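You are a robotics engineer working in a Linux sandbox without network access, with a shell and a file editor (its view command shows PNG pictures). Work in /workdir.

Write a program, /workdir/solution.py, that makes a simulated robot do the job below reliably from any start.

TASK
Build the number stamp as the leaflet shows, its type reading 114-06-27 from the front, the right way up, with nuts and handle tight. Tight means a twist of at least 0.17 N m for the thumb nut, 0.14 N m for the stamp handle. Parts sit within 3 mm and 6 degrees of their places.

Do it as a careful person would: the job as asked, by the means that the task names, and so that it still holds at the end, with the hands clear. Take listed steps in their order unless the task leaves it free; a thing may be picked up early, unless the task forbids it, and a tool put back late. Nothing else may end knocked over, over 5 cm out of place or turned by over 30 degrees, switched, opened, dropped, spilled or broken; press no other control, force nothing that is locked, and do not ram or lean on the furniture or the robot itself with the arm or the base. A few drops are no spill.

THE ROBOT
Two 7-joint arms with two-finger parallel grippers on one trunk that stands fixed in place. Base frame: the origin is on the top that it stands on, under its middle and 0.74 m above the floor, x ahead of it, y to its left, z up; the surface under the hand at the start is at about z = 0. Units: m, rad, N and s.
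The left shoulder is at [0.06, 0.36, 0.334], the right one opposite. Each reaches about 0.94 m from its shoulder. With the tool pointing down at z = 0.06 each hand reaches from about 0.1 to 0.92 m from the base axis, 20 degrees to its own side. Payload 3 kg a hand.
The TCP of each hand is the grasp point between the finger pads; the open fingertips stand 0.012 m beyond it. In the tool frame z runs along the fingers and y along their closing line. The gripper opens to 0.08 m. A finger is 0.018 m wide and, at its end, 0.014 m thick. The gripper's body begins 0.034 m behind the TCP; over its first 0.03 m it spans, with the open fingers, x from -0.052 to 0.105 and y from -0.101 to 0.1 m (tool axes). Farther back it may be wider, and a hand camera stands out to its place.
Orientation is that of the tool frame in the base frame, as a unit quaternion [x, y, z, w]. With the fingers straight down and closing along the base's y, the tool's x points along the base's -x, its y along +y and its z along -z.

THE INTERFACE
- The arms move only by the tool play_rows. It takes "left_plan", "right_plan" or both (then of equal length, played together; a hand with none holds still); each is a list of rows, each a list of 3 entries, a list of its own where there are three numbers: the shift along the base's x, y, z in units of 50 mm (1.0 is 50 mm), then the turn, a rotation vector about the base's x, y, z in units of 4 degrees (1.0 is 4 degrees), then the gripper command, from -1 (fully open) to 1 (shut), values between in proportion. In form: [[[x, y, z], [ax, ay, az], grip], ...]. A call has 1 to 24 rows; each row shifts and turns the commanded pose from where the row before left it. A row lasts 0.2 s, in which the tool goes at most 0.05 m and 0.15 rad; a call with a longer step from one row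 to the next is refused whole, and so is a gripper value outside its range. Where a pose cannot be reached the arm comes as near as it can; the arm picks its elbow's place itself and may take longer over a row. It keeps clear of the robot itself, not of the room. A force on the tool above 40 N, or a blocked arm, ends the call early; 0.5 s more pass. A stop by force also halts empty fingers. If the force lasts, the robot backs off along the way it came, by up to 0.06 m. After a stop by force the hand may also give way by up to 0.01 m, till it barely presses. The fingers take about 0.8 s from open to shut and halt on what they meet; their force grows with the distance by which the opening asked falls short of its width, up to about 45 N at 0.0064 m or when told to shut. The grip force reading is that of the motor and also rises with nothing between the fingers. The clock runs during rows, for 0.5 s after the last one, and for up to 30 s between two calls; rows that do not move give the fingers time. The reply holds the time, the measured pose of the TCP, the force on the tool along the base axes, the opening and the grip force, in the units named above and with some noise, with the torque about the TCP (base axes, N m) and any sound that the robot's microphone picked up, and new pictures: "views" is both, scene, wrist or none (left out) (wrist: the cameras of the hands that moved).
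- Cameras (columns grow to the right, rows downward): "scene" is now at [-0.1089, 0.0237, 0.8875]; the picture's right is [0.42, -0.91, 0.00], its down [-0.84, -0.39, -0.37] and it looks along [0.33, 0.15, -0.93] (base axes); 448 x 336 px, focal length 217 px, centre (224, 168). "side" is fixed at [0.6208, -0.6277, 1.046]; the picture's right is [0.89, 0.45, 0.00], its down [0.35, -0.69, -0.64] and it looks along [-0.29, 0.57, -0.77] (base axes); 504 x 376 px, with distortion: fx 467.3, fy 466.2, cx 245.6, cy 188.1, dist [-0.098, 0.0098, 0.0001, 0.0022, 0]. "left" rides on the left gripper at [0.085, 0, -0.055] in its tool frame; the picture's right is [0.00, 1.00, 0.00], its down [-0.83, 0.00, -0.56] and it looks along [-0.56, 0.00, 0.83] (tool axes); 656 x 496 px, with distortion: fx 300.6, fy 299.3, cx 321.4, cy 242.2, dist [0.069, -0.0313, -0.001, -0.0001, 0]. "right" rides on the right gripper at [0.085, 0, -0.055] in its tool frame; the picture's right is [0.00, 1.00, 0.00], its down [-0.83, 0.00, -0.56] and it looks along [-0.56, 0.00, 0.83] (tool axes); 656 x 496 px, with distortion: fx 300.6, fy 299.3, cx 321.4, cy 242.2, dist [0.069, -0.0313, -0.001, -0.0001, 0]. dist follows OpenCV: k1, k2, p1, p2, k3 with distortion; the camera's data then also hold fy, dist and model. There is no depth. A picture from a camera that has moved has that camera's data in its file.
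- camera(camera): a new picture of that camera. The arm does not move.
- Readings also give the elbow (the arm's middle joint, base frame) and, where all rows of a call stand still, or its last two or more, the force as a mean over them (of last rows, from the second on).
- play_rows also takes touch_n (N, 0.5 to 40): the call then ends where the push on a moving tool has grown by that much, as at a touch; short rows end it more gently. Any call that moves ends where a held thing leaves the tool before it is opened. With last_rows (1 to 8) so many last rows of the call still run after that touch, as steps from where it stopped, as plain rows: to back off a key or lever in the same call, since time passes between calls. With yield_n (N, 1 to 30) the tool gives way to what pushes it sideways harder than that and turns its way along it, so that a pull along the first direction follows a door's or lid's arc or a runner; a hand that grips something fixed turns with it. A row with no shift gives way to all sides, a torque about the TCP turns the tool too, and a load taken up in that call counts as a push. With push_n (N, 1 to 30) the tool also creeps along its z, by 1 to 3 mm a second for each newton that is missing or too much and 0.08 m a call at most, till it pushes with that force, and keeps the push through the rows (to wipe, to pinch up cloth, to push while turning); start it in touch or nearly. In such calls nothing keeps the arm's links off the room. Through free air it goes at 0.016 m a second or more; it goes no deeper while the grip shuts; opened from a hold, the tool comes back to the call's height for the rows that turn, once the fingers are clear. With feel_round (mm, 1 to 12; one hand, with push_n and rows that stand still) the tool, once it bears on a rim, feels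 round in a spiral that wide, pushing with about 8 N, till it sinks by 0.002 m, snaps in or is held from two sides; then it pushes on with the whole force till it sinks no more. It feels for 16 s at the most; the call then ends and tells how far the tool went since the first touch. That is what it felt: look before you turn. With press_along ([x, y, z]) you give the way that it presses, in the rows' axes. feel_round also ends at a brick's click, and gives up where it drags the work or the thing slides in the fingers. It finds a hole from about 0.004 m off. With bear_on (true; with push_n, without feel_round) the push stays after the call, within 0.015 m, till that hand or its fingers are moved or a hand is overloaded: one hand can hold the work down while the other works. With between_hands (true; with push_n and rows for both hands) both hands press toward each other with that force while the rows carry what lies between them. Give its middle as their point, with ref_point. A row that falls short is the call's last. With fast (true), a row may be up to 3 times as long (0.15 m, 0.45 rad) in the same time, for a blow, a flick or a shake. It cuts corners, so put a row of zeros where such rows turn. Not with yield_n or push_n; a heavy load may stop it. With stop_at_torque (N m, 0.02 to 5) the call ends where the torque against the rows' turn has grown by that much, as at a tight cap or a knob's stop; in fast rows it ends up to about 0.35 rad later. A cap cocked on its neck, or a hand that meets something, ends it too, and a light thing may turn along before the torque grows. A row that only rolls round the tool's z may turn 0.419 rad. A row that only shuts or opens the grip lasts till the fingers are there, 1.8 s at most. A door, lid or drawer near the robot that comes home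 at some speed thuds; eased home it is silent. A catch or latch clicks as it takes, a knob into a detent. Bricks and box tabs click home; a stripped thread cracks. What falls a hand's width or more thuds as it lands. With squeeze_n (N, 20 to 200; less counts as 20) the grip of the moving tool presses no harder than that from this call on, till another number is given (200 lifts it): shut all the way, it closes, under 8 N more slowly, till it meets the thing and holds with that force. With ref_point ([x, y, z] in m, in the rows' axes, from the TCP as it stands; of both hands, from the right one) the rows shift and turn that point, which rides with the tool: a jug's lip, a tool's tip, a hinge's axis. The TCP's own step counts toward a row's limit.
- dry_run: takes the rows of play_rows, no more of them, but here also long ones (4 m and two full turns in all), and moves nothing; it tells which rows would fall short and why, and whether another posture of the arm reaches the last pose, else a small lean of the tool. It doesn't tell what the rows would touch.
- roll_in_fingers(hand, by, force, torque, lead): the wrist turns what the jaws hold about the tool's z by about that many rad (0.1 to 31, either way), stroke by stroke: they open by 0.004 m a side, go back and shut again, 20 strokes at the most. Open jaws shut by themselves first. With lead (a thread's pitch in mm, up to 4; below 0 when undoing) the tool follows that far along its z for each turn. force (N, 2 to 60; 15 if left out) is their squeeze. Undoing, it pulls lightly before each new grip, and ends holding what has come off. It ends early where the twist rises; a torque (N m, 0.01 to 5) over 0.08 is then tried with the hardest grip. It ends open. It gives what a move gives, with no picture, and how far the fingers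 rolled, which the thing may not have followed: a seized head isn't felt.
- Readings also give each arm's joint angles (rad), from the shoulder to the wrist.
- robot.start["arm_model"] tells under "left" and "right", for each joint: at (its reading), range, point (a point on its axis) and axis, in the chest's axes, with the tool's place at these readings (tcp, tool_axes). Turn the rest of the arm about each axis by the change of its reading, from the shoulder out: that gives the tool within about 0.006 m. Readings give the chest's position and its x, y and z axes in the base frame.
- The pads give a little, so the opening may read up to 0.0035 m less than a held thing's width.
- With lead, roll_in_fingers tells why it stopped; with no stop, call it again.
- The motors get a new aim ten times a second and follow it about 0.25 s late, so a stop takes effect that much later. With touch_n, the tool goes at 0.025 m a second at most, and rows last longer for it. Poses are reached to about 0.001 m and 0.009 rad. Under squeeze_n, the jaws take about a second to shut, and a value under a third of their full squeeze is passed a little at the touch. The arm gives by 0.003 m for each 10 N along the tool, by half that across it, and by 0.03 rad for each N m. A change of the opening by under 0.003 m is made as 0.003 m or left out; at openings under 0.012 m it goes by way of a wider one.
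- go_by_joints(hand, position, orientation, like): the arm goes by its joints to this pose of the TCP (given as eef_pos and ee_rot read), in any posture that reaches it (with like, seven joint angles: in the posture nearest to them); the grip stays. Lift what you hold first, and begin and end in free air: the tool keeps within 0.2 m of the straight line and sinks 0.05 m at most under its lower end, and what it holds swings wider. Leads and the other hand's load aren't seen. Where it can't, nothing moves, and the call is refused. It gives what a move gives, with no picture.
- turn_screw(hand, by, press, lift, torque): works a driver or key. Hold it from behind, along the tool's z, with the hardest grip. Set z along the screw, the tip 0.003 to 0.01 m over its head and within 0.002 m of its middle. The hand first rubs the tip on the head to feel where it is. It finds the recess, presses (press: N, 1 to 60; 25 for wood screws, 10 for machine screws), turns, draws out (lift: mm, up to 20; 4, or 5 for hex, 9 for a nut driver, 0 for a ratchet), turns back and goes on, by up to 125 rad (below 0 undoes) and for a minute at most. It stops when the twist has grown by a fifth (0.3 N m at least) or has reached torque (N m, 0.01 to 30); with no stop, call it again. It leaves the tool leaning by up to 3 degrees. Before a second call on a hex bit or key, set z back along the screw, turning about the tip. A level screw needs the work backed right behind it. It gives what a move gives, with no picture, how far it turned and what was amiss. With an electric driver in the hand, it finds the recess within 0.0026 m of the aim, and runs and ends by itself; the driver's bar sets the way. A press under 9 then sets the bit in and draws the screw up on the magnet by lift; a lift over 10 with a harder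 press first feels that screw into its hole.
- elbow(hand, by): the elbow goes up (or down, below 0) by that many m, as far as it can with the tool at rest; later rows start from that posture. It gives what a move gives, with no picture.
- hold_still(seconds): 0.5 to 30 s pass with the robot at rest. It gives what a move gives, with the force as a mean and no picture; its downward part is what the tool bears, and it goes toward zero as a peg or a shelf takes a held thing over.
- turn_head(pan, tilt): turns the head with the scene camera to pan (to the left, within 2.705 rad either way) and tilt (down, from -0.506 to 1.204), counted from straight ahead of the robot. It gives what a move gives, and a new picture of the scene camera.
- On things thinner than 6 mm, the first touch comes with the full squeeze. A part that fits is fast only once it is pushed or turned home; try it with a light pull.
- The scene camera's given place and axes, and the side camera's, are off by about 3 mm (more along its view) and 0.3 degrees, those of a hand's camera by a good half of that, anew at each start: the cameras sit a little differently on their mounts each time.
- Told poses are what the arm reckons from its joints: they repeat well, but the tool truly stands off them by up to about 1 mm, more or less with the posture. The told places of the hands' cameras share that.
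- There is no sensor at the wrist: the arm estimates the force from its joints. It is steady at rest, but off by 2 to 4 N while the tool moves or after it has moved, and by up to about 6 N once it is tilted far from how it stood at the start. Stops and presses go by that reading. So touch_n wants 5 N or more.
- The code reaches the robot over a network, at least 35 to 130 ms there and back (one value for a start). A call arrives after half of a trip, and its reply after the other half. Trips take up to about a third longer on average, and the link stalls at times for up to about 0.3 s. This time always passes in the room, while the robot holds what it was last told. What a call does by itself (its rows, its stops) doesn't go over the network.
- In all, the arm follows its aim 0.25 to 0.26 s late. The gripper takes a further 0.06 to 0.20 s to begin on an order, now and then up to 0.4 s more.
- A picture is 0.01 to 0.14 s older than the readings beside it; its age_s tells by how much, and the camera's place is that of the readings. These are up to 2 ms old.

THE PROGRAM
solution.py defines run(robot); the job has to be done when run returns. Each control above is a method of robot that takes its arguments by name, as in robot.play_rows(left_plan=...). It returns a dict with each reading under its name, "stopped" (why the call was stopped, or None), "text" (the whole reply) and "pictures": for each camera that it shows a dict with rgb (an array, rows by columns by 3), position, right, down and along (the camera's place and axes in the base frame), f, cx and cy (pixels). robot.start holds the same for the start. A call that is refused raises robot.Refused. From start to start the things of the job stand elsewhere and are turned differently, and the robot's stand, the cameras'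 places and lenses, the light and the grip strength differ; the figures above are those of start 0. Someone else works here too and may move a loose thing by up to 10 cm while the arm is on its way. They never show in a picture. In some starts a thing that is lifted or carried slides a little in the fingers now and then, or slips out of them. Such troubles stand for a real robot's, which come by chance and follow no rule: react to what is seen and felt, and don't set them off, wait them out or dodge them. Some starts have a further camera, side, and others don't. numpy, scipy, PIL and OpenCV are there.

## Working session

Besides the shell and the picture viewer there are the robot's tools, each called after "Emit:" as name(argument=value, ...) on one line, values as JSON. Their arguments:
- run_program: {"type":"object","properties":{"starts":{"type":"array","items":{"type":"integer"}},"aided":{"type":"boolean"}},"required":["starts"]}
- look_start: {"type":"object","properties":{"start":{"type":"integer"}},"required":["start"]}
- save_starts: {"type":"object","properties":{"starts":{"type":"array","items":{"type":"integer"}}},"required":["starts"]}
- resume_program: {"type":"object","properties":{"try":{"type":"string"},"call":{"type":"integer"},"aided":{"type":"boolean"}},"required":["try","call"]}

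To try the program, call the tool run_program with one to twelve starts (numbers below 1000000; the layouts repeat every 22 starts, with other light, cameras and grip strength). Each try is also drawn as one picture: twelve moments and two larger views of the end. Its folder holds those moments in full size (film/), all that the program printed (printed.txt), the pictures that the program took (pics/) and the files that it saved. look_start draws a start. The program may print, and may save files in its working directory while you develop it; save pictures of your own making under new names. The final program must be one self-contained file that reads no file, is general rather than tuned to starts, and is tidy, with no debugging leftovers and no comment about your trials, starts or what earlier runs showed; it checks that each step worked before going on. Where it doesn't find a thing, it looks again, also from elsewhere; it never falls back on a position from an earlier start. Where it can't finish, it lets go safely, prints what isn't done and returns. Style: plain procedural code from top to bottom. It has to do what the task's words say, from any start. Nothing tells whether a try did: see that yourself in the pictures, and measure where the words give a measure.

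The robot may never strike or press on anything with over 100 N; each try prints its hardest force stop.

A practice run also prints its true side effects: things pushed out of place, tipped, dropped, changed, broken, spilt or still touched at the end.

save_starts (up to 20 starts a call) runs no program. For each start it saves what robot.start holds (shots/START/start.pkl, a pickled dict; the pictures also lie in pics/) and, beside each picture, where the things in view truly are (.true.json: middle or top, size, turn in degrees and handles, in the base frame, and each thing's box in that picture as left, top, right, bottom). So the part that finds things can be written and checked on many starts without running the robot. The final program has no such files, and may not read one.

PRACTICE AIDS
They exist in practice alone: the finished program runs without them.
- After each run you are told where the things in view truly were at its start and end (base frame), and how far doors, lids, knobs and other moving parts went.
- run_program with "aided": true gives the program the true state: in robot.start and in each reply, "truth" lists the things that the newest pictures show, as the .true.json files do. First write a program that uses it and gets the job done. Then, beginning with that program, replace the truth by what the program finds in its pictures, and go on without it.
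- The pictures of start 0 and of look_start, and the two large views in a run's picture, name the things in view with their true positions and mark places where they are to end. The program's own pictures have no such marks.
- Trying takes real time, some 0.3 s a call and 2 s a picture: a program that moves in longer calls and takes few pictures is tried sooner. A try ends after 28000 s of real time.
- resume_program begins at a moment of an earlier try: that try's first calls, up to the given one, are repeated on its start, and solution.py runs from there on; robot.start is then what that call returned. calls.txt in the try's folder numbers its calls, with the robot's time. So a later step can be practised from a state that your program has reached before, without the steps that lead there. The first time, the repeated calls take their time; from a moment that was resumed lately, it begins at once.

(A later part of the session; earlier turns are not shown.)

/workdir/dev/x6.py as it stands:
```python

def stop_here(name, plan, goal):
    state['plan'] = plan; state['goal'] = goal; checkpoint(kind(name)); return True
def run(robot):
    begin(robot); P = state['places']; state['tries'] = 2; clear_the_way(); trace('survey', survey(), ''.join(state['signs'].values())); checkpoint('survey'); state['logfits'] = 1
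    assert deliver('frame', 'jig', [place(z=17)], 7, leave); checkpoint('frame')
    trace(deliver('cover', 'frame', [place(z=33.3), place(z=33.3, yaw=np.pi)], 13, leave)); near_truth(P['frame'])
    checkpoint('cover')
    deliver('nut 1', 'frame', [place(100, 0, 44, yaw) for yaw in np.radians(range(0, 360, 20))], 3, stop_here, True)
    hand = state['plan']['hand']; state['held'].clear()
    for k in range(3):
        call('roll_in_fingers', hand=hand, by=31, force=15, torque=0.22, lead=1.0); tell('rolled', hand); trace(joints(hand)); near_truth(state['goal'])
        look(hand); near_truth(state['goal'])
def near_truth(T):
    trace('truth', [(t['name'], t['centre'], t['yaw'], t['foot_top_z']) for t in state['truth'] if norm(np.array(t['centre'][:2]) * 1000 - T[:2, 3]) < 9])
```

View /tmp/m.png

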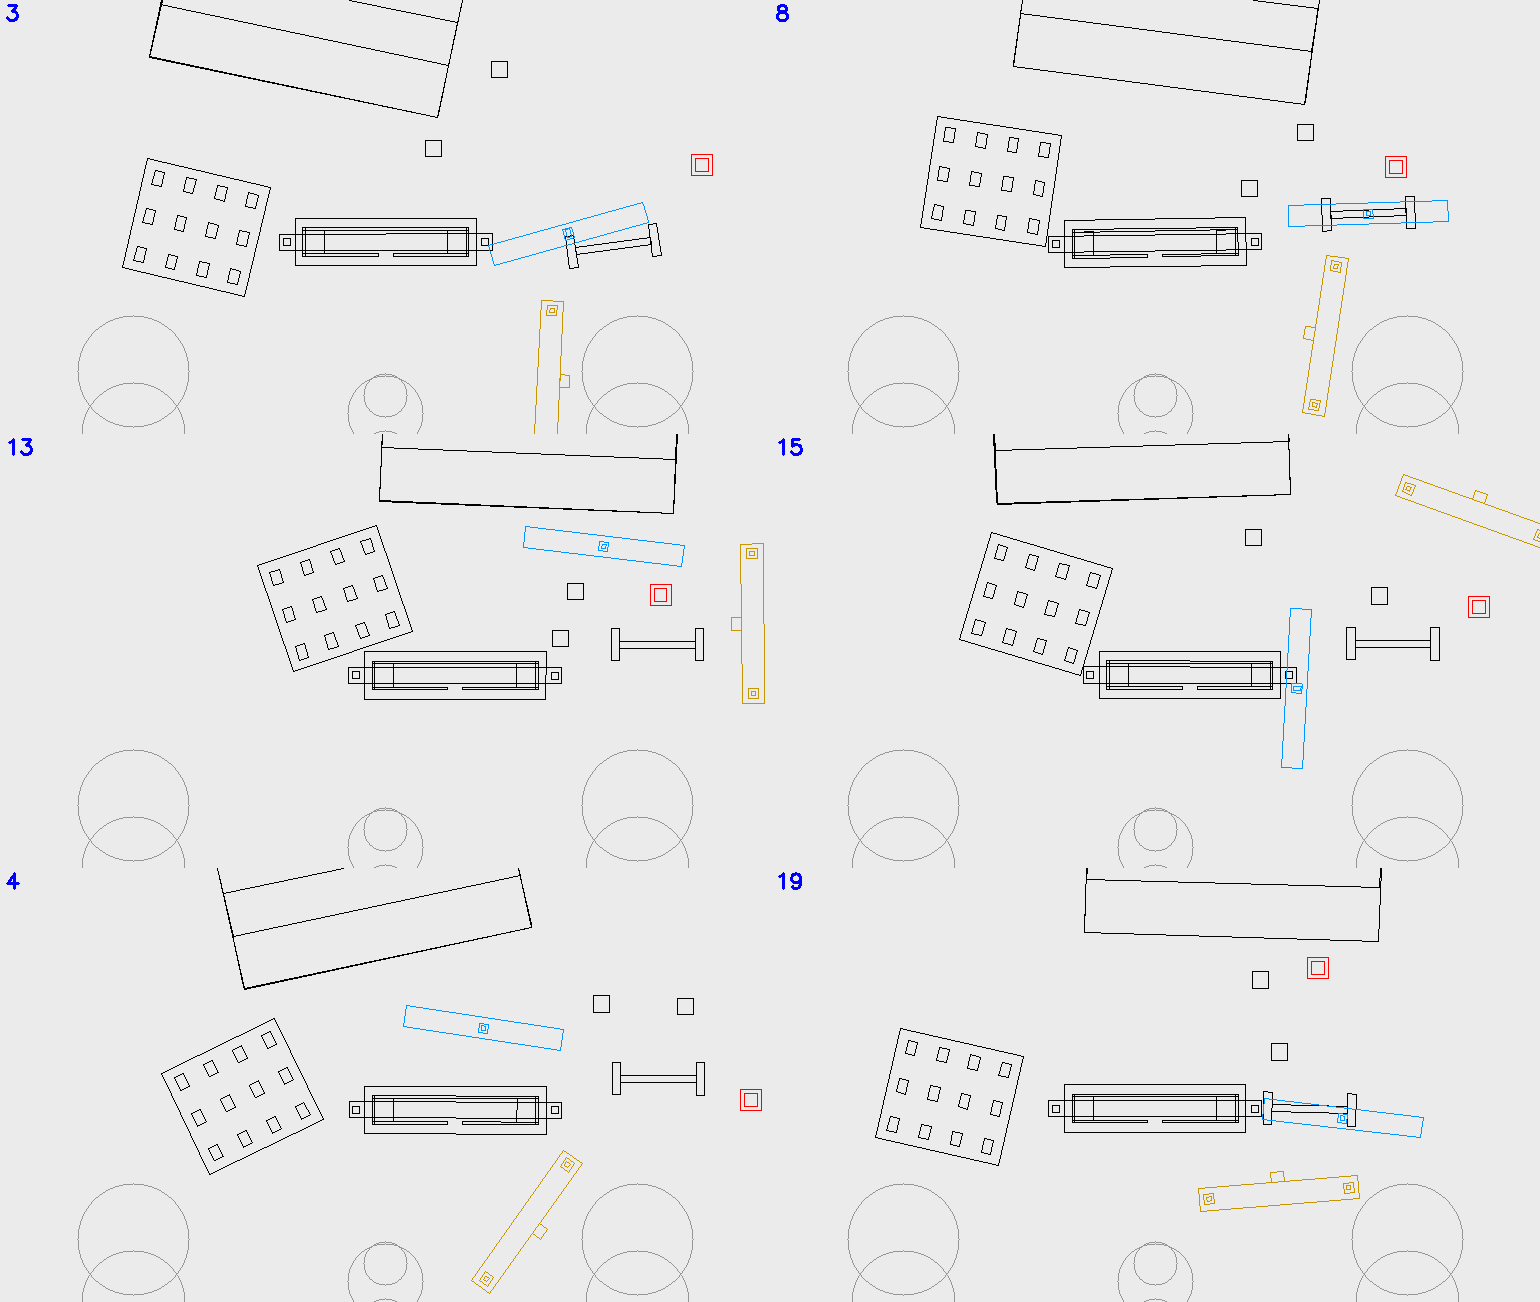

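```bash
cd /workdir/dev; wc -l p*.py dbg.py x6.py lib.py t30.py; cat p1_base.py p2_motion.py
```

```text
  213 p1_base.py
  220 p2_motion.py
  153 p3_vision.py
  149 p4_parts.py
  167 p5_find.py
  120 p6_plan.py
  124 p7_do.py
  190 p8_hand.py
   37 dbg.py
   15 x6.py
   35 lib.py
   24 t30.py
 1447 total
"""Builds the number stamp: frame into the jig, nine type, cover, two thumb nuts, handle.

Lengths are in mm and angles in rad. A pose is a 4 x 4 matrix; a box is the matrix that maps the
cube from -1 to 1 onto it. A part's x runs along its length and its -y points to its front.
"""
import itertools

import cv2
import numpy as np
from numpy.linalg import inv, norm
from scipy.interpolate import CubicSpline
from scipy.sparse.csgraph import dijkstra
from scipy.spatial.transform import Rotation

state = {}


# ---------------------------------------------------------------- geometry

def spin(axis, angles):
    c, s = np.cos(angles), np.sin(angles)
    i, j = (axis + 1) % 3, (axis + 2) % 3
    M = np.zeros(np.shape(angles) + (4, 4)) + np.eye(4)
    M[..., i, i] = M[..., j, j] = c
    M[..., j, i], M[..., i, j] = s, -s
    return M


def place(x=0.0, y=0.0, z=0.0, yaw=0.0):
    T = spin(2, yaw)
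    T[:3, 3] = x, y, z
    return T


def nudge(step):
    """The pose made of a shift and a rotation vector."""
    T = place(*step[:3])
    T[:3, :3] = Rotation.from_rotvec(step[3:]).as_matrix()
    return T


def difference(start, goal):
    """The shift and the rotation vector, in base axes, that lead from one pose to another."""
    turn = Rotation.from_matrix(goal[:3, :3] @ start[:3, :3].T).as_rotvec()
    return goal[:3, 3] - start[:3, 3], turn


def carry(T, points):
    return np.asarray(points, float) @ T[:3, :3].T + T[:3, 3]


def yaw_of(T):
    return np.arctan2(T[1, 0], T[0, 0])


def lean_of(T):
    return np.arccos(np.clip(T[2, 2], -1, 1))


def raised(T, height):
    return place(z=height) @ T


def boxes(*spans):
    """Boxes from spans given as x0, x1, y0, y1, z0, z1."""
    ends = np.array(spans, float).reshape(-1, 3, 2)
    M = np.zeros((len(ends), 4, 4)) + np.eye(4)
    M[:, :3, 3] = ends.mean(2)
    M[:, [0, 1, 2], [0, 1, 2]] = np.abs(np.diff(ends)[..., 0]) / 2
    return M


def corners(solids):
    cube = np.array(list(itertools.product((-1, 1), (-1, 1), (-1, 1), (1,))), float)
    return (cube @ np.swapaxes(solids, -1, -2))[..., :3]


def lowest(solids):
    return (solids[..., 2, 3] - np.abs(solids[..., 2, :3]).sum(-1)).min(-1)


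def point_gap(points, solids):
    """Each point's distance from the nearest box."""
    gap = np.full(points.shape[:-1], np.inf)
    for solid in solids:
        half = norm(solid[:3, :3], axis=0)
        outside = np.maximum(np.abs((points - solid[:3, 3]) @ (solid[:3, :3] / half)) - half, 0)
        gap = np.minimum(gap, norm(outside, axis=-1))
    return gap


def box_gap(moving, solids, enough=30.0):
    """For each set of moving boxes, its least separation from the fixed boxes, up to enough."""
    flat = moving.reshape(-1, 4, 4)
    gap = np.full(len(flat), enough)
    reach = norm(flat[:, :3, :3], axis=(1, 2))
    for solid in solids:
        near = point_gap(flat[:, :3, 3], [solid]) < reach + enough
        A = np.swapaxes(flat[near, :3, :3], 1, 2)
        B = np.broadcast_to(solid[:3, :3].T, A.shape)
        axes = np.concatenate([A, B, np.cross(A[:, :, None], B[:, None] + 1e-6).reshape(-1, 9, 3)], 1)
        axes = axes / (norm(axes, axis=2, keepdims=True) + 1e-12)
        apart = np.abs(axes @ (flat[near, :3, 3] - solid[:3, 3])[..., None])[..., 0]
        apart -= np.abs(axes @ np.swapaxes(np.concatenate([A, B], 1), 1, 2)).sum(2)
        gap[near] = np.minimum(gap[near], apart.max(1))
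    return gap.reshape(moving.shape[:-2]).min(-1)


# ---------------------------------------------------------------- the arms

OTHER = {"left": "right", "right": "left"}
MIRROR = {"left": -1.0, "right": 1.0}
JOINT_MIN = np.array([-2.862, -1.728, -2.862, 0.105, -2.862, -0.576, -3.648])
JOINT_MAX = np.array([2.862, 1.728, 2.862, 3.037, 2.862, 3.124, 2.077])
PARKED = np.array([0.0, -0.9, 0.0, 1.9, 0.0, 1.7, -0.3])
UPPER_ARM, ELBOW, FOREARM, WRIST, TOOL = 316.0, 82.5, 384.0, 88.0, 207.0
FINGERTIP = 12.0
DOWN = spin(1, np.pi)
BALLS = np.array([  # link, x, y, z, radius
    (0, 0, -75, 0, 56), (0, 0, -25, -40, 60), (0, 0, 0, -110, 60), (0, 0, 0, -170, 60),
    (1, 0, 30, 0, 56), (1, 0, 80, 0, 56), (1, 0, 20, 60, 60), (1, 0, 0, 120, 60), (1, 0, 0, 170, 60),
    (2, 0, 0, -80, 60), (2, 80, 45, 0, 62), (3, 0, -45, 0, 62), (3, -80, 0, 80, 60),
    (4, 0, 0, -220, 60), (4, 0, 50, -180, 45), (4, 0, 80, -130, 35), (4, 0, 90, -80, 35),
    (4, 0, 30, 0, 55), (4, 0, 82, 0, 50), (5, 0, -9, 0, 50), (5, -85, 0, -35, 47), (5, -85, 0, 5, 47),
    (6, 0, 0, -137, 47), (6, 0, 0, -75, 45), (6, 0, 65, -105, 36), (6, 0, -65, -105, 36),
    (6, 0, 75, -60, 30), (6, 0, -75, -60, 30), (6, 82, 0, -60, 30), (6, 0, 38, -10, 22), (6, 0, -38, -10, 22)])
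LINK, RADIUS = BALLS[:, 0], BALLS[:, 4]
MAST = np.array([(0, 0, 35, 55), (0, 0, 95, 45), (-60, 0, 110, 35), (25, 0, 110, 32)]
                + [(20 - 0.21 * z, 0, z, 24) for z in range(150, 900, 40)])


def shoulder(hand):
    return np.array([60.0, -360.0 * MIRROR[hand], 334.0])


def link_poses(hand, Q):
    """The poses of the seven links for each row of joint angles; the last one is the tool's."""
    Q = np.atleast_2d(Q)
    steps = [shoulder(hand), (0, 0, 0), (0, 0, UPPER_ARM), (ELBOW, 0, 0), (-ELBOW, 0, FOREARM), (0, 0, 0),
             (-WRIST, 0, TOOL)]
    T, chain = np.eye(4), []
    for k, step in enumerate(steps):
        T = T @ place(*step) @ (spin(1, Q[:, k]) if k % 2 else spin(2, MIRROR[hand] * Q[:, k]))
        chain.append(T)
    return np.stack(chain, 1)


def postures(hand, T):
    """All joint angles that put the tool at a pose, sampled over the last joint's range."""
    s = MIRROR[hand]
    q7 = np.linspace(JOINT_MIN[6], JOINT_MAX[6], 160)
    wrist = T @ spin(2, -s * q7) @ place(WRIST, 0, -TOOL)
    reach = np.einsum("nji,nj->ni", wrist[:, :3, :3], wrist[:, :3, 3] - shoulder(hand))
    upper, fore = np.hypot(UPPER_ARM, ELBOW), np.hypot(FOREARM, ELBOW)
    with np.errstate(invalid="ignore"):
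        q4 = np.arccos(((reach ** 2).sum(1) - upper ** 2 - fore ** 2) / (2 * upper * fore))
        q4 += np.arctan2(ELBOW, UPPER_ARM) + np.arctan2(ELBOW, FOREARM)
        seen = spin(1, -q4)[:, :3, :3] @ [ELBOW, 0, UPPER_ARM] + [-ELBOW, 0, FOREARM]
        spread = np.arccos(seen[:, 2] / np.hypot(reach[:, 0], reach[:, 2]))
    found = []
    for bend, flip in itertools.product((1, -1), (1, -1)):
        q6 = (bend * spread - np.arctan2(reach[:, 0], reach[:, 2]) + 1.5) % (2 * np.pi) - 1.5
        w = np.einsum("nij,nj->ni", spin(1, q6)[:, :3, :3], reach) * np.sign(seen[:, :1])
        q5 = np.arctan2(-w[:, 1], w[:, 0])
        R = wrist @ spin(1, -q6) @ spin(2, -q5) @ spin(1, -q4)
        q1 = np.arctan2(flip * R[:, 1, 2], flip * R[:, 0, 2])
        q2 = flip * np.arccos(np.clip(R[:, 2, 2], -1, 1))
        q3 = np.arctan2(flip * R[:, 2, 1], -flip * R[:, 2, 0])
        found.append(np.stack([s * q1, q2, s * q3, q4, s * q5, q6, q7], 1))
    Q = np.concatenate(found)
    return Q[np.all((Q > JOINT_MIN + 0.02) & (Q < JOINT_MAX - 0.02), axis=1)]


def ball_centres(links):
    own = links[:, LINK]
    return np.einsum("nkij,kj->nki", own[..., :3, :3], BALLS[:, 1:4]) + own[..., :3, 3]


def foot_balls(hand):
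    x, y, _ = shoulder(hand)
    return np.array([(x, y, 50, 80), (x - 90, y, 50, 75)])


def arm_balls(hand, q):
    return np.vstack([np.c_[ball_centres(link_poses(hand, q))[0], RADIUS], foot_balls(hand)])


def ball_gap(centres, radii, others):
    gaps = norm(centres[:, :, None] - others[..., None, :, :3], axis=3) - radii[:, None] - others[..., None, :, 3]
    return gaps.min((1, 2))


def arm_room(hand, Q, solids, other_q=PARKED):
    """By how much each posture exceeds the distances to keep from the robot, the bench and the boxes."""
    centres = ball_centres(link_poses(hand, Q))
    outer, inner, arm = LINK >= 4, LINK <= 1, (LINK >= 2) & (BALLS[:, 3] < -100) | (LINK >= 2) & (LINK <= 5)
    own = np.concatenate([centres[:, inner], np.broadcast_to(RADIUS[inner, None], (len(centres), inner.sum(), 1))], 2)
    return np.min([
        ball_gap(centres[:, ~inner], RADIUS[~inner], arm_balls(OTHER[hand], other_q)) - 62,
        ball_gap(centres[:, ~inner], RADIUS[~inner], MAST) - 20,
        ball_gap(centres[:, outer], RADIUS[outer], own) - 28,
        ball_gap(centres[:, outer], RADIUS[outer], foot_balls(hand)) - 15,
        (np.minimum(point_gap(centres[:, arm], solids), centres[:, arm, 2]) - RADIUS[arm]).min(1) - 15], axis=0)


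def finger_boxes(opening, stroke=0.0, margin=0.0):
    """The room that the fingers take from an opening on to one that is wider by the stroke."""
    return boxes(*[(-width - margin, width + margin, s * opening / 2, s * ((opening + stroke) / 2 + thickness + margin), z0, z1)
                   for s in (1, -1)
                   for width, thickness, z0, z1 in ((9, 15, -7, FINGERTIP), (10.5, 22, -17, -7), (12, 28, -34, -17))])


BODY = boxes((-26, 26, -102, 102, -130, -34), (-53, 45, -45, 45, -130, -43), (45, 107, -22, 22, -95, -46))


# ---------------------------------------------------------------- moving

LOOSE_TOP = 50.0  # whatever lies on the bench is lower than this
ROOM = boxes((670, 900, -1200, 1200, -100, 1200), (-300, 900, 800, 1200, 0, 290), (-300, 900, -1200, -800, 0, 290))
UNSEEN_LEAFLET = boxes((360, 720, -700, 700, 0, 272))


def call(name, **arguments):
    """Calls the robot and keeps its reply. A part that has left the fingers is noted as missing there."""
    reading = state["reading"] = getattr(state["robot"], name)(**arguments)
    for hand, (part, in_hand) in list(state["held"].items()):
        if opening(hand) < 9 or "held thing" in (reading["stopped"] or ""):
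            trace("LOST", part, opening(hand), tool_pose(hand)[:3, 3])
            state["missing"][part] = tool_pose(hand) @ in_hand
            del state["held"][hand]
    return reading


def tool_pose(hand):
    T = place(*1000 * np.array(state["reading"][hand + "_eef_pos"]))
    T[:3, :3] = Rotation.from_quat(state["reading"][hand + "_ee_rot"]).as_matrix()
    return T


def joints(hand):
    return np.array(state["reading"][hand + "_joint angles"], float)


def opening(hand):
    return 1000 * state["reading"][hand + "_opening"]


def rows_to(hand, goal, pace):
    shift, turn = difference(tool_pose(hand), goal)
    count = int(max(1, np.ceil(norm(shift) / pace), np.ceil(norm(turn) / 0.12)))
    return [[list(shift / count / 50), list(np.degrees(turn) / count / 4), state["grip"][hand]]] * count


def glide(hand, goal, pace=20.0, **options):
    """Moves the tool straight to a pose, by pace mm a row. Tells whether nothing stopped it."""
    rows = rows_to(hand, goal, pace)
    for first in range(0, len(rows), 24):
        if call("play_rows", **{hand + "_plan": rows[first:first + 24]}, **options)["stopped"]:
            return False
    return True


def in_reach(hand, goal):
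    return "fall short" not in state["robot"].dry_run(**{hand + "_plan": rows_to(hand, goal, 15.0)[:24]})["text"]


def stand(hand, count, **options):
    return call("play_rows", **{hand + "_plan": [[[0, 0, 0], [0, 0, 0], state["grip"][hand]]] * count}, **options)


def set_jaws(hand, width, **options):
    state["grip"][hand] = float(np.clip(1 - width / 40, -1, 1))
    stand(hand, 2, **options)


def obstacles(*left_out):
    solids = [ROOM] if "leaflet" in state["places"] else [ROOM, UNSEEN_LEAFLET]
    solids += [T @ shape(name)["solids"] for name, T in state["places"].items() if name not in left_out]
    return np.concatenate(solids)


def tool_solids(hand):
    solids = [BODY, finger_boxes(opening(hand))]
    if hand in state["held"]:
        name, in_hand = state["held"][hand]
        solids.append(in_hand @ shape(name)["solids"])
    return np.concatenate(solids)


def roomy_postures(hand, T, solids):
    """The postures at a pose that keep their distances, and what each costs."""
    Q = postures(hand, T)
    elbow = link_poses(hand, Q)[:, 3]
    cramped = np.maximum(0.45 - np.minimum(Q - JOINT_MIN, JOINT_MAX - Q), 0)
    cost = (np.abs(elbow[:, 2, 1]) + 5 * (cramped ** 2).sum(1) + 0.1 * np.abs(Q[:, 2])
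            + 0.5 * np.maximum(np.abs(Q[:, 4]) - 1.6, 0) + (650 - elbow[:, 2, 3]) / 400)
    order = np.argsort(cost)[:90:2]
    Q, cost = Q[order], cost[order]
    room = arm_room(hand, Q, solids) if len(Q) else cost
    return Q[room > -8], (cost + 0.03 * np.maximum(20 - room, 0) + 0.2 * np.maximum(-room, 0))[room > -8]


def best_posture(hand, poses, solids, near=None):
    """The cost and the joint angles at the first pose from which the arm can also go on to the others."""
    Q, cost = roomy_postures(hand, poses[0], solids)
    for T in poses[1:] if len(Q) else []:
        further, further_cost = roomy_postures(hand, T, solids)
        apart = np.abs(Q[:, None] - further).max(2)
        cost = cost + np.where(apart < 0.7, further_cost + apart, np.inf).min(1, initial=np.inf)
    if not np.isfinite(cost).any():
        return np.inf, None
    cost = cost / len(poses) + (0 if near is None else 0.12 * norm(Q - near, axis=1))
    return cost.min(), Q[cost.argmin()]


def clearances(hand, Q, solids):
    """For each posture, the spare room over the bench, beside the boxes, from the robot, and of the arm."""
    tools, carried = link_poses(hand, Q)[:, 6], tool_solids(hand)
    moving = tools[:, None] @ carried
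    robot = np.vstack([MAST, arm_balls(OTHER[hand], joints(OTHER[hand])), arm_balls(hand, PARKED)[[2, 3, -2, -1]]])
    robot_seen = np.einsum("nij,kj->nki", inv(tools)[:, :3], np.c_[robot[:, :3], np.ones(len(robot))])
    return np.array([lowest(moving) - LOOSE_TOP - 8, box_gap(moving, solids) - 15,
                     (point_gap(robot_seen, carried) - robot[:, 3]).min(1) - 15,
                     arm_room(hand, Q, solids, joints(OTHER[hand]))])


def leg_is_free(hand, q0, q1, solids):
    """Whether the straight way through joint space keeps as clear of everything as its ends do."""
    Q = np.linspace(q0, q1, 4 + int(np.abs(q1 - q0).max() / 0.04))
    points = link_poses(hand, Q)[:, 6, :3, 3]
    if norm(points - np.linspace(points[0], points[-1], len(Q)), axis=1).max() > 170:
        return False
    if points[:, 2].min() < min(points[0, 2], points[-1, 2]) - 35:
        return False
    return all(room.min() >= min(0, room[0] - 3, room[-1] - 3) for room in clearances(hand, Q, solids))


def waypoints(hand, start, goal, solids):
    """Postures through which a route might lead: above its ends, in the open and scattered between."""
    found = [[swing, -0.3, 0, 2.25, 0, 1.19, start[6] + share * (goal[6] - start[6])]
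             for swing, share in itertools.product((-0.5, 0.2, 0.8), (0, 0.5, 1))]
    for q in (start, goal):
        T = link_poses(hand, q)[0, 6]
        for shift in ((0, 0, 40), (0, 0, 100), (0, 0, 180), (60, 0, 60), (80, 0, 150), (-60, 0, 150)):
            Q = postures(hand, place(*shift) @ T)
            found += list(Q[np.argsort(norm(Q - q, axis=1))[:1]])
    chance = np.random.default_rng(0)
    scattered = start + chance.uniform(0, 1, (400, 1)) * (goal - start) + chance.normal(0, 0.3, (400, 7))
    scattered = np.clip(scattered, JOINT_MIN + 0.1, JOINT_MAX - 0.1)
    Q = np.vstack([found, scattered[link_poses(hand, scattered)[:, 6, 2, 3] > 130]])
    return Q[clearances(hand, Q, solids).min(0) > -4][:70]


def free_route(hand, goal, barred):
    """The shortest chain of free legs to a posture, leaving out the legs that are barred, or None."""
    start, solids = joints(hand), obstacles()
    if not barred and leg_is_free(hand, start, goal, solids):
        return [goal]
    nodes = np.vstack([start, goal, waypoints(hand, start, goal, solids)])
    heights = link_poses(hand, nodes)[:, 6, 2, 3] / 1000
    lengths = np.abs(nodes[:, None] - nodes).max(2) + 0.5 + heights + heights[:, None]
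    for a, b in barred:
        lengths[np.ix_(norm(nodes - a, axis=1) < 0.15, norm(nodes - b, axis=1) < 0.15)] = np.inf
    free = set()
    for _ in range(400):
        before, route = dijkstra(lengths, indices=0, return_predecessors=True)[1], [1]
        if before[1] < 0:
            break
        while route[0]:
            route.insert(0, before[route[0]])
        for leg in zip(route, route[1:]):
            if leg not in free and not leg_is_free(hand, *nodes[list(leg)], solids):
                lengths[leg] = np.inf
                break
            free.add(leg)
        else:
            return nodes[route[1:]]
    return None


def swing(hand, q):
    """Goes one leg by the joints. What the robot refuses is gone in halves, and a short rest by rows."""
    T = link_poses(hand, q)[0, 6]
    try:
        return not call("go_by_joints", hand=hand, position=list(T[:3, 3] / 1000), like=list(q),
                        orientation=list(Rotation.from_matrix(T[:3, :3]).as_quat()))["stopped"]
    except state["robot"].Refused as why:
        trace("refused", hand, joints(hand).round(2), q.round(2), tool_pose(hand)[:3, 3].round(), T[:3, 3].round(), str(why)[-40:])
    if np.abs(q - joints(hand)).max() > 0.5:
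        return swing(hand, (joints(hand) + q) / 2) and swing(hand, q)
    return in_reach(hand, T) and glide(hand, T) and np.abs(q - joints(hand)).max() < 0.5


def travel(hand, goal):
    """Takes the arm to these joint angles round all that is known. Tells whether it got there."""
    if goal is not PARKED and state["parked"][OTHER[hand]] is False:
        park(OTHER[hand])
    state["parked"][hand] = False
    barred = []
    for _ in range(3):
        route = free_route(hand, goal, barred)
        if route is None:
            trace("no route", hand, joints(hand).round(2), goal.round(2))
            return False
        for q in route:
            if not swing(hand, q):
                barred.append((joints(hand), q))
                break
        else:
            return True
        if state["reading"]["stopped"]:
            break
    return False


def go_to(hand, T):
    cost, q = best_posture(hand, [T], obstacles(), near=joints(hand))
    return cost < np.inf and box_gap(T @ tool_solids(hand), obstacles()) > 15 and travel(hand, q)


def rise(hand, height=LOOSE_TOP + 14):
    """Lifts the tool straight up till it and what it holds are above this height and clear of all else."""
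    T = tool_pose(hand)
    lifts = np.arange(0.0, 130, 5)
    moving = np.array([raised(T, lift) for lift in lifts])[:, None] @ tool_solids(hand)
    clear = (lowest(moving) >= height) & (box_gap(moving, obstacles()) >= 12)
    if not clear[0]:
        glide(hand, raised(T, lifts[clear.argmax()] if clear.any() else 80), 15.0)


def park(hand):
    rise(hand)
    state["parked"][hand] = travel(hand, PARKED)
```

```bash
cd /workdir/dev; cat p3_vision.py p4_parts.py
```

```text
# ---------------------------------------------------------------- pictures

CAMERA = np.array([[0, -0.8264, -0.5631, 85], [1, 0, 0, 0], [0, -0.5631, 0.8264, -55], [0, 0, 0, 1]])


def make_view(hand, picture, tool, gap, arms):
    """A picture with its camera's pose and a mask of the pixels that the robot itself leaves free."""
    axes = np.array([picture["right"], picture["down"], picture["along"]]).T
    tool = tool.copy()
    tool[:3, :3] = Rotation.from_matrix(axes @ CAMERA[:3, :3].T).as_matrix()
    view = {"hand": hand, "tool": tool, "gap": gap, "eye": tool @ state["mount"][hand] @ CAMERA,
            "image": cv2.GaussianBlur(np.asarray(picture["rgb"], np.float32), (0, 0), 0.6),
            "focal": np.array([picture["f"], picture.get("fy", picture["f"])]),
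            "centre": np.array([picture["cx"], picture["cy"]]), "dist": picture.get("dist", np.zeros(5)),
            "held": {name: tool @ in_hand for name, in_hand in filter(None, [state["held"].get(hand)])}}
    free = np.zeros(view["image"].shape[:2], np.uint8)
    free[4:-4, 4:-4] = 1
    outlines = []
    for s in (1, -1):
        pad = corners(boxes((-8, 9, s * (gap / 2 + 0.3), s * (gap / 2 + 14.5), -7, 9)))[0]
        neck = corners(boxes((-10, 10, s * (gap / 2 + 8), s * (gap / 2 + 16), -6.5, -5)))[0]
        root = corners(boxes((-13, 13, s * (gap / 2 + 8), s * (gap / 2 + 28), -45, -25)))[0]
        outlines += [carry(tool, pad), carry(tool, np.vstack([neck, root]))]
    round_about = np.array([d for d in itertools.product((-1, 0, 1), repeat=3) if any(d)], float)
    round_about /= norm(round_about, axis=1, keepdims=True)
    own = arm_balls(hand, arms[hand])[np.r_[LINK <= 3, True, True]]
    for *centre, radius in np.vstack([MAST, own, arm_balls(OTHER[hand], arms[OTHER[hand]])]):
        if carry(inv(view["eye"]), centre)[2] > radius + 20:
            outlines.append(centre + radius * round_about)
    for outline in outlines:
        cv2.fillConvexPoly(free, cv2.convexHull(np.round(project(view, outline)).astype(np.int32)), 0)
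    view["free"] = cv2.erode(free, np.ones((3, 3), np.uint8))
    return view


def look(hand):
    picture = state["robot"].camera(camera=hand)["pictures"][hand]
    return make_view(hand, picture, tool_pose(hand), opening(hand), {h: joints(h) for h in OTHER})


def project(view, points):
    seen = carry(inv(view["eye"]), points)
    x, y = np.moveaxis(seen[..., :2] / np.maximum(seen[..., 2:], 1), -1, 0)
    k1, k2, p1, p2 = view["dist"][:4]
    r = np.minimum(x * x + y * y, 2.4)
    bend = 1 + k1 * r + k2 * r * r
    u, v = x * bend + p2 * (r + 2 * x * x) + 2 * p1 * x * y, y * bend + p1 * (r + 2 * y * y) + 2 * p2 * x * y
    pixels = np.stack([u, v], -1) * view["focal"] + view["centre"]
    return np.where(seen[..., 2:] > 15, np.clip(pixels, -9000, 9000), -9000)


def sample(image, pixels, way=cv2.INTER_LINEAR):
    grid = pixels.reshape(len(pixels), -1, 2).astype(np.float32)
    return cv2.remap(image, grid[..., 0], grid[..., 1], way).reshape(pixels.shape[:-1] + image.shape[2:])


def is_free(view, pixels):
    return sample(view["free"], pixels, cv2.INTER_NEAREST) > 0


def covered(points, eye, solids):
    """Whether a box stands between each point and the eye."""
    hidden = np.zeros(len(points), bool)
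    for solid in solids:
        half = norm(solid[:3, :3], axis=0)
        axes = solid[:3, :3] / half
        start, way = (points - solid[:3, 3]) @ axes, (eye - points) @ axes + 1e-9
        near, far = (0.2 - half - start) / way, (half - 0.2 - start) / way
        hidden |= np.maximum(np.minimum(near, far).max(1), 0) < np.minimum(np.maximum(near, far).min(1), 1)
    return hidden


def line(start, end, spacing=3.0):
    """Points along an edge, each with the edge's direction."""
    start, way = np.array(start, float), np.subtract(end, start)
    count = max(2, int(norm(way) / spacing))
    return np.c_[start + np.outer((np.arange(count) + 1) / (count + 1), way), np.tile(way / norm(way), (count, 1))]


def rectangle(x0, x1, y0, y1, z, spacing=3.0):
    ends = [(x0, y0, z), (x1, y0, z), (x1, y1, z), (x0, y1, z)]
    return np.vstack([line(ends[k - 1], ends[k], spacing) for k in range(4)])


def ring(x, z, radius, count):
    a = np.arange(count) * 2 * np.pi / count
    return np.c_[x + radius * np.cos(a), radius * np.sin(a), z + 0 * a, -np.sin(a), np.cos(a), 0 * a]


def edge_profiles(view, T, edges, reach):
    """For each edge point: its pixel, its normal, the colour steps across it and how it moves with the pose."""
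    def pixels_at(pose, shift=0.0):
        return project(view, carry(pose, edges[:, :3] + shift * edges[:, 3:]))
    pixels = pixels_at(T)
    along = pixels_at(T, 0.1) - pixels
    along /= norm(along, axis=1, keepdims=True) + 1e-9
    normal = along[:, ::-1] * [-1, 1]
    across = np.arange(-reach - 1, reach + 1.01, 0.5)
    grid = (pixels[:, None, None] + across[:, None, None] * normal[:, None, None]
            + np.array([-1.5, 0, 1.5])[:, None] * along[:, None, None])
    colours = 16 * np.sqrt(np.maximum(sample(view["image"], grid, cv2.INTER_CUBIC).mean(2), 0) + 10)
    steps = norm(colours[:, 2:] - colours[:, :-2], axis=2)
    steps *= is_free(view, grid[:, 1:-1, 1])
    motion = np.stack([((pixels_at(T @ nudge(1e-3 * unit)) - pixels) * normal).sum(1) * 1e3 for unit in np.eye(6)], 1)
    return steps, motion


def gather(views, T, edges_of, reach):
    found = [edge_profiles(view, T, edges, reach) for view in views for edges in [edges_of(view, T)] if len(edges)]
    return [np.concatenate(part) for part in zip(*found)] if found else (np.zeros((0, int(4 * reach) + 3)), np.zeros((0, 6)))


def search(views, T, edges_of, play):
    """The pose within the play (rows of steps in the part's axes) whose edges meet most colour steps."""
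    _, motion = gather(views, T, edges_of, 1)
    if len(motion) < 8:
        return T
    widths = np.percentile(np.abs(motion @ play.T), 90, axis=0)
    reach = int(min(widths.sum() + 3, 70))
    steps, motion = gather(views, T, edges_of, reach)
    steps = steps / (steps + 6)
    steps = cv2.GaussianBlur(steps, (0, 1), 1.2) - cv2.GaussianBlur(steps, (0, 1), 6)
    pick = np.linspace(0, len(steps) - 1, min(len(steps), 500)).astype(int)
    grain = max(1.5, (np.prod(2 * widths + 1) / 12000) ** (1 / len(play)))
    shares = np.array(list(itertools.product(*[np.linspace(-1, 1, 2 * int(np.ceil(w / grain)) + 1) for w in widths])))
    index = np.clip(np.rint(2 * (shares @ play @ motion[pick].T + reach) + 1), 0, steps.shape[1] - 1).astype(int)
    score = steps[pick, index].sum(1) * (1 - 0.08 * (shares ** 2).mean(1))
    return T @ nudge(shares[score.argmax()] @ play)


def refine(views, T, edges_of, play):
    """Draws the edges onto the nearest colour steps. Gives the pose and the share of edge points that found one."""
    moved, met = np.zeros(len(play)), 0.0
    for reach in (4, 3, 2, 2):
        steps, motion = gather(views, T, edges_of, reach)
        if len(steps) < 8:
            return T, 0.0
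        across = np.arange(-reach, reach + 0.01, 0.5)
        peaks = np.where((steps[:, 1:-1] >= steps[:, :-2]) & (steps[:, 1:-1] > steps[:, 2:]), steps[:, 1:-1], 0)
        best = (peaks * np.exp(-(across / reach) ** 2)).argmax(1)
        before, top, after = (steps[np.arange(len(steps)), best + k] for k in range(3))
        offset = across[best] + 0.25 * (before - after) / np.minimum(before - 2 * top + after, -1e-6)
        strength = np.where(peaks.max(1) > 2.5, np.minimum(top / 10, 1), 0)
        offset = np.clip(offset, -reach, reach)
        J, step = motion @ play.T, np.zeros(len(play))
        for _ in range(8):
            weight = strength / (1 + ((offset - J @ step) / (0.3 * reach)) ** 2)
            step = np.linalg.solve(J.T @ (weight[:, None] * J) + 2 * np.eye(len(play)), J.T @ (weight * offset) - 2 * moved)
        T, moved = T @ nudge(step @ play), moved + step
        met = np.mean(np.minimum(2 * strength, 1) * (np.abs(offset - J @ step) < 0.9))
    return T, met


# ---------------------------------------------------------------- the parts

STUD, PITCH = 100.0, 18.0
FINGER_EDGES = [((9.1, 1.5, 8.75), (9.3, 8.0, 8.7)), ((8.66, 9.35, 7.0), (8.72, 9.33, -7.5)),
                ((-7.45, 1.5, -6.45), (-7.68, 7.0, -6.48)), ((7.86, 7.94, -6.22), (-6.14, 7.92, -6.23)),
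                ((8.61, 14.38, 6.5), (8.68, 14.42, -5.5)), ((-9.4, 9.87, -9.6), (-10.11, 15.45, -19.28)),
                ((8.98, 17.26, -8.75), (9.73, 21.93, -16.93))]
BULB = [(8.6, 16), (11.9, 20), (14.3, 24.5), (14.75, 29), (14.4, 33), (12.5, 35.5), (10.6, 36)]


def turned(x, profile, count):
    """Rings (x, radius, z, normal) of the round surface that a smooth profile of (radius, z) sweeps."""
    curve = CubicSpline(np.arange(len(profile)), profile)
    along = np.linspace(0, len(profile) - 1, count)
    return np.c_[np.full(count, x), curve(along), curve(along, 1)[:, ::-1] * [1, -1]]


def silhouette(rings, eye):
    """The points, with directions, where the sight from an eye grazes a round surface."""
    x, radius, z, outward, upward = rings.T
    bearing, far = np.arctan2(eye[1], eye[0] - x), np.hypot(eye[1], eye[0] - x)
    cosine = (radius - upward * (eye[2] - z) / np.maximum(outward, 1e-6)) / np.maximum(far, 1e-6)
    found = []
    for s in (1, -1):
        a = bearing + s * np.arccos(np.clip(cosine, -1, 1))
        points = np.c_[x + radius * np.cos(a), radius * np.sin(a), z]
        ways = np.cross(eye - points, np.c_[outward * np.cos(a), outward * np.sin(a), upward])
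        found.append(np.c_[points, ways / norm(ways, axis=1, keepdims=True)][np.abs(cosine) < 1])
    return np.vstack(found)


def outline(spans, edges, skin=(), screens=None):
    """A part's boxes, its sharp edges, its round surfaces and the boxes that hide what lies behind them."""
    return {"solids": boxes(*spans), "edges": np.vstack(edges), "skin": np.vstack([np.zeros((0, 5)), *skin]),
            "screens": boxes(*(spans if screens is None else screens))}


def jig_shape():
    spans = [(-129.5, 129.5, -34, 34, 0, 13.8), (-118.5, 118.5, 16.9, 20.2, 0, 23.7), (-152, 152, -11.5, 11.5, 0, 4)]
    edges = [rectangle(-129.3, 129.3, -33.9, 33.9, 13.8, 4), rectangle(-129.5, 129.5, -34, 34, 0, 6)]
    for s in (1, -1):
        spans += [(s * 10.6, s * 118.5, -20.2, -16.9, 0, 23.7), (s * 115, s * 118.5, -20.2, 20.2, 0, 23.7),
                  (s * 88, s * 115, -16.9, 16.9, 0, 16.8), (s * 137, s * 147, -5, 5, 0, 7)]
        edges += [line((s * 88.1, -16.9, 16.8), (s * 88.1, 16.9, 16.8)), line((s * 152, -11.5, 3), (s * 152, 11.5, 3))]
        edges += [line((s * 130, y, 3), (s * 152, y, 3)) for y in (-11.5, 11.5)]
        for x, y in ((118.5, 20.2), (115, 16.9)):
            edges += [line((0, y, 23.6), (s * x, y, 23.6), 4), line((s * 10.6, -y, 23.6), (s * x, -y, 23.6), 4),
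                      line((s * x, -y, 23.6), (s * x, y, 23.6), 2)]
    return outline(spans, edges)


def frame_shape():
    spans = [(-114, 114, -16, 16, 0, 14.8), (-9, 9, -30, -16, 0, 6)]
    edges = [rectangle(-114, 114, -16, 16, 14.7), rectangle(-114, 114, -16, 16, 0, 5), rectangle(-9, 9, -30, -15, 5.8, 2)]
    edges += [rectangle(k * PITCH - 7.5, k * PITCH + 7.5, -10.5, 10.5, 14.7) for k in range(-4, 5)]
    skin, screens = [], list(spans)
    for x in (-STUD, STUD):
        spans += [(x - 7.3, x + 7.3, -7.3, 7.3, 0, 33.2), (x - 3, x + 3, -3, 3, 0, 46)]
        screens += [(x - 5.3, x + 5.3, -5.3, 5.3, 0, 33.2), (x - 2.2, x + 2.2, -2.2, 2.2, 0, 45)]
        edges += [ring(x, 33.2, 7.2, 16), ring(x, 46, 2.1, 8)]
        skin += [turned(x, [(7.3, 17), (7.3, 32)], 7), turned(x, [(3, 35), (3, 44)], 6)]
    return outline(spans, edges, skin, screens)


def type_shape():
    edges = [rectangle(-6.1, 6.1, -8.75, 8.75, 36, 1.2), rectangle(-7, 7, -10, 10, 4.9, 1.5), rectangle(-5, 5, -6, 6, 0, 2)]
    edges += [line((x, y, 5), (x, y, 35), 2.5) for x in (-6.9, 6.9) for y in (-9.9, 9.9)]
    return outline([(-7, 7, -10, 10, 0, 36)], edges, screens=[(-7, 7, -10, 10, 4.9, 36), (-5, 5, -6, 6, 0, 5)])


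def cover_shape():
    edges = [rectangle(-114, 114, -15, 15, 5.5), rectangle(-114, 114, -15, 15, 0.5, 6), ring(0, 8.4, 6.4, 32),
             ring(-STUD, 5.5, 3.5, 16), ring(STUD, 5.5, 3.5, 16)]
    return outline([(-114, 114, -15, 15, 0, 5.5), (-6.5, 6.5, -6.5, 6.5, 0, 8.4), (-3, 3, -3, 3, 0, 15)], edges,
                   screens=[(-114, 114, -15, 15, 0.5, 5.5)])


def leaflet_shape():
    board = place(y=-96.5) @ spin(0, -0.47) @ boxes((-210, 210, 0, 5, 0, 297))
    part = outline([(-210, 210, -96, 97, 0, 3), (-210, 210, -20, 97, 0, 150)], [line((-210, -96.5, 2), (210, -96.5, 2), 6)]
                   + [line((x, -96.5, 2), (x, 38, 265), 6) for x in (-210, 210)])
    return {**part, "solids": np.concatenate([part["solids"], board]), "screens": board}


SHAPES = {
    "jig": jig_shape(), "frame": frame_shape(), "type": type_shape(), "cover": cover_shape(), "leaflet": leaflet_shape(),
    "rack": outline([(-90, 90, -80, 80, 0, 16)], [rectangle(-90, 90, -80, 80, 16, 5), rectangle(-90, 90, -80, 80, 0, 8)]),
    "rest": outline([(-66, -54, -23, 23, 0, 12), (54, 66, -23, 23, 0, 12), (-54, 54, -5, 5, 0, 4)],
                    [rectangle(-66, -54, -23, 23, 12), rectangle(54, 66, -23, 23, 12), rectangle(-54, 54, -5, 5, 4)]),
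    "nut": outline([(-11.5, 11.5, -11.5, 11.5, 0, 15)], [ring(0, 15, 11.1, 48), ring(0, 15, 3.3, 32)], screens=[(-8, 8, -8, 8, 0, 15)]),
    "handle": outline([(-9, 9, -9, 9, 0, 18), (-15, 15, -15, 15, 18, 36)], [ring(0, 0, 9, 32)], [turned(0, BULB, 60), turned(0, [(9, 1), (9, 9)], 6)],
                      [(-6.4, 6.4, -6.4, 6.4, 0, 10), (-7, 7, -7, 7, 19, 34), (-9.5, 9.5, -9.5, 9.5, 25, 33)]),
}


def kind(name):
    return name.split()[0]


def shape(name):
    return SHAPES[kind(name)]


def edges_in_sight(name):
    """Gives the function that lists which of a part's edges a view shows when the part has a pose."""
    part = shape(name)

    def edges_of(view, T):
        eye = carry(inv(T), view["eye"][:3, 3])
        edges = np.vstack([part["edges"], silhouette(part["skin"], eye)])
        edges = edges[is_free(view, project(view, carry(T, edges[:, :3]))) & ~covered(edges[:, :3], eye, part["screens"])]
        others = [P @ shape(other)["screens"] for other, P in {**state["places"], **view["held"]}.items()
                  if other != name and other != "cover" and norm(P[:3, 3] - T[:3, 3]) < 330]
        return edges[~covered(carry(T, edges[:, :3]), view["eye"][:3, 3], np.concatenate([boxes()] + others))]
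    return edges_of


def play_about(T, pivot, sizes):
    """Steps of these sizes along and about a pivot pose's axes, written in the axes of the part at T."""
    local = inv(T) @ pivot
    shifts = np.c_[local[:3, :3].T, np.zeros((3, 3))]
    turns = np.c_[np.cross(local[:3, 3], local[:3, :3].T), local[:3, :3].T]
    return (np.vstack([shifts, turns]) * np.array(sizes)[:, None])[np.nonzero(sizes)]


def fit(name, views, T, wide, fine, pivot=None):
    """Fits a part to views: a search over the wide play, then a refinement within the fine one."""
    edges_of = edges_in_sight(name)
    if pivot is None:
        pivot = place(*T[:3, 3], yaw_of(T))
    if any(wide):
        T = search(views, T, edges_of, play_about(T, pivot, wide))
    return refine(views, T, edges_of, play_about(T, pivot, fine))


def finger_edges(view, _):
    half = [0, view["gap"] / 2, 0]
    return np.vstack([line(np.add(a, half) * [1, s, 1], np.add(b, half) * [1, s, 1], 1.2)
                      for s in (1, -1) for a, b in FINGER_EDGES])


def camera_mount(views):
    """How the camera sits on its mount, found from where its own fingers show, and how well they fit."""
    bare = [{**view, "eye": CAMERA, "free": np.ones_like(view["free"])} for view in views]
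    T = search(bare, np.eye(4), finger_edges, np.diag([4.5, 4.5, 5.5, 0, 0, 0])[:3])
    T, met = refine(bare, T, finger_edges, np.diag([2, 2, 2, 0.003, 0.003, 0.003]))
    return inv(T), met
```

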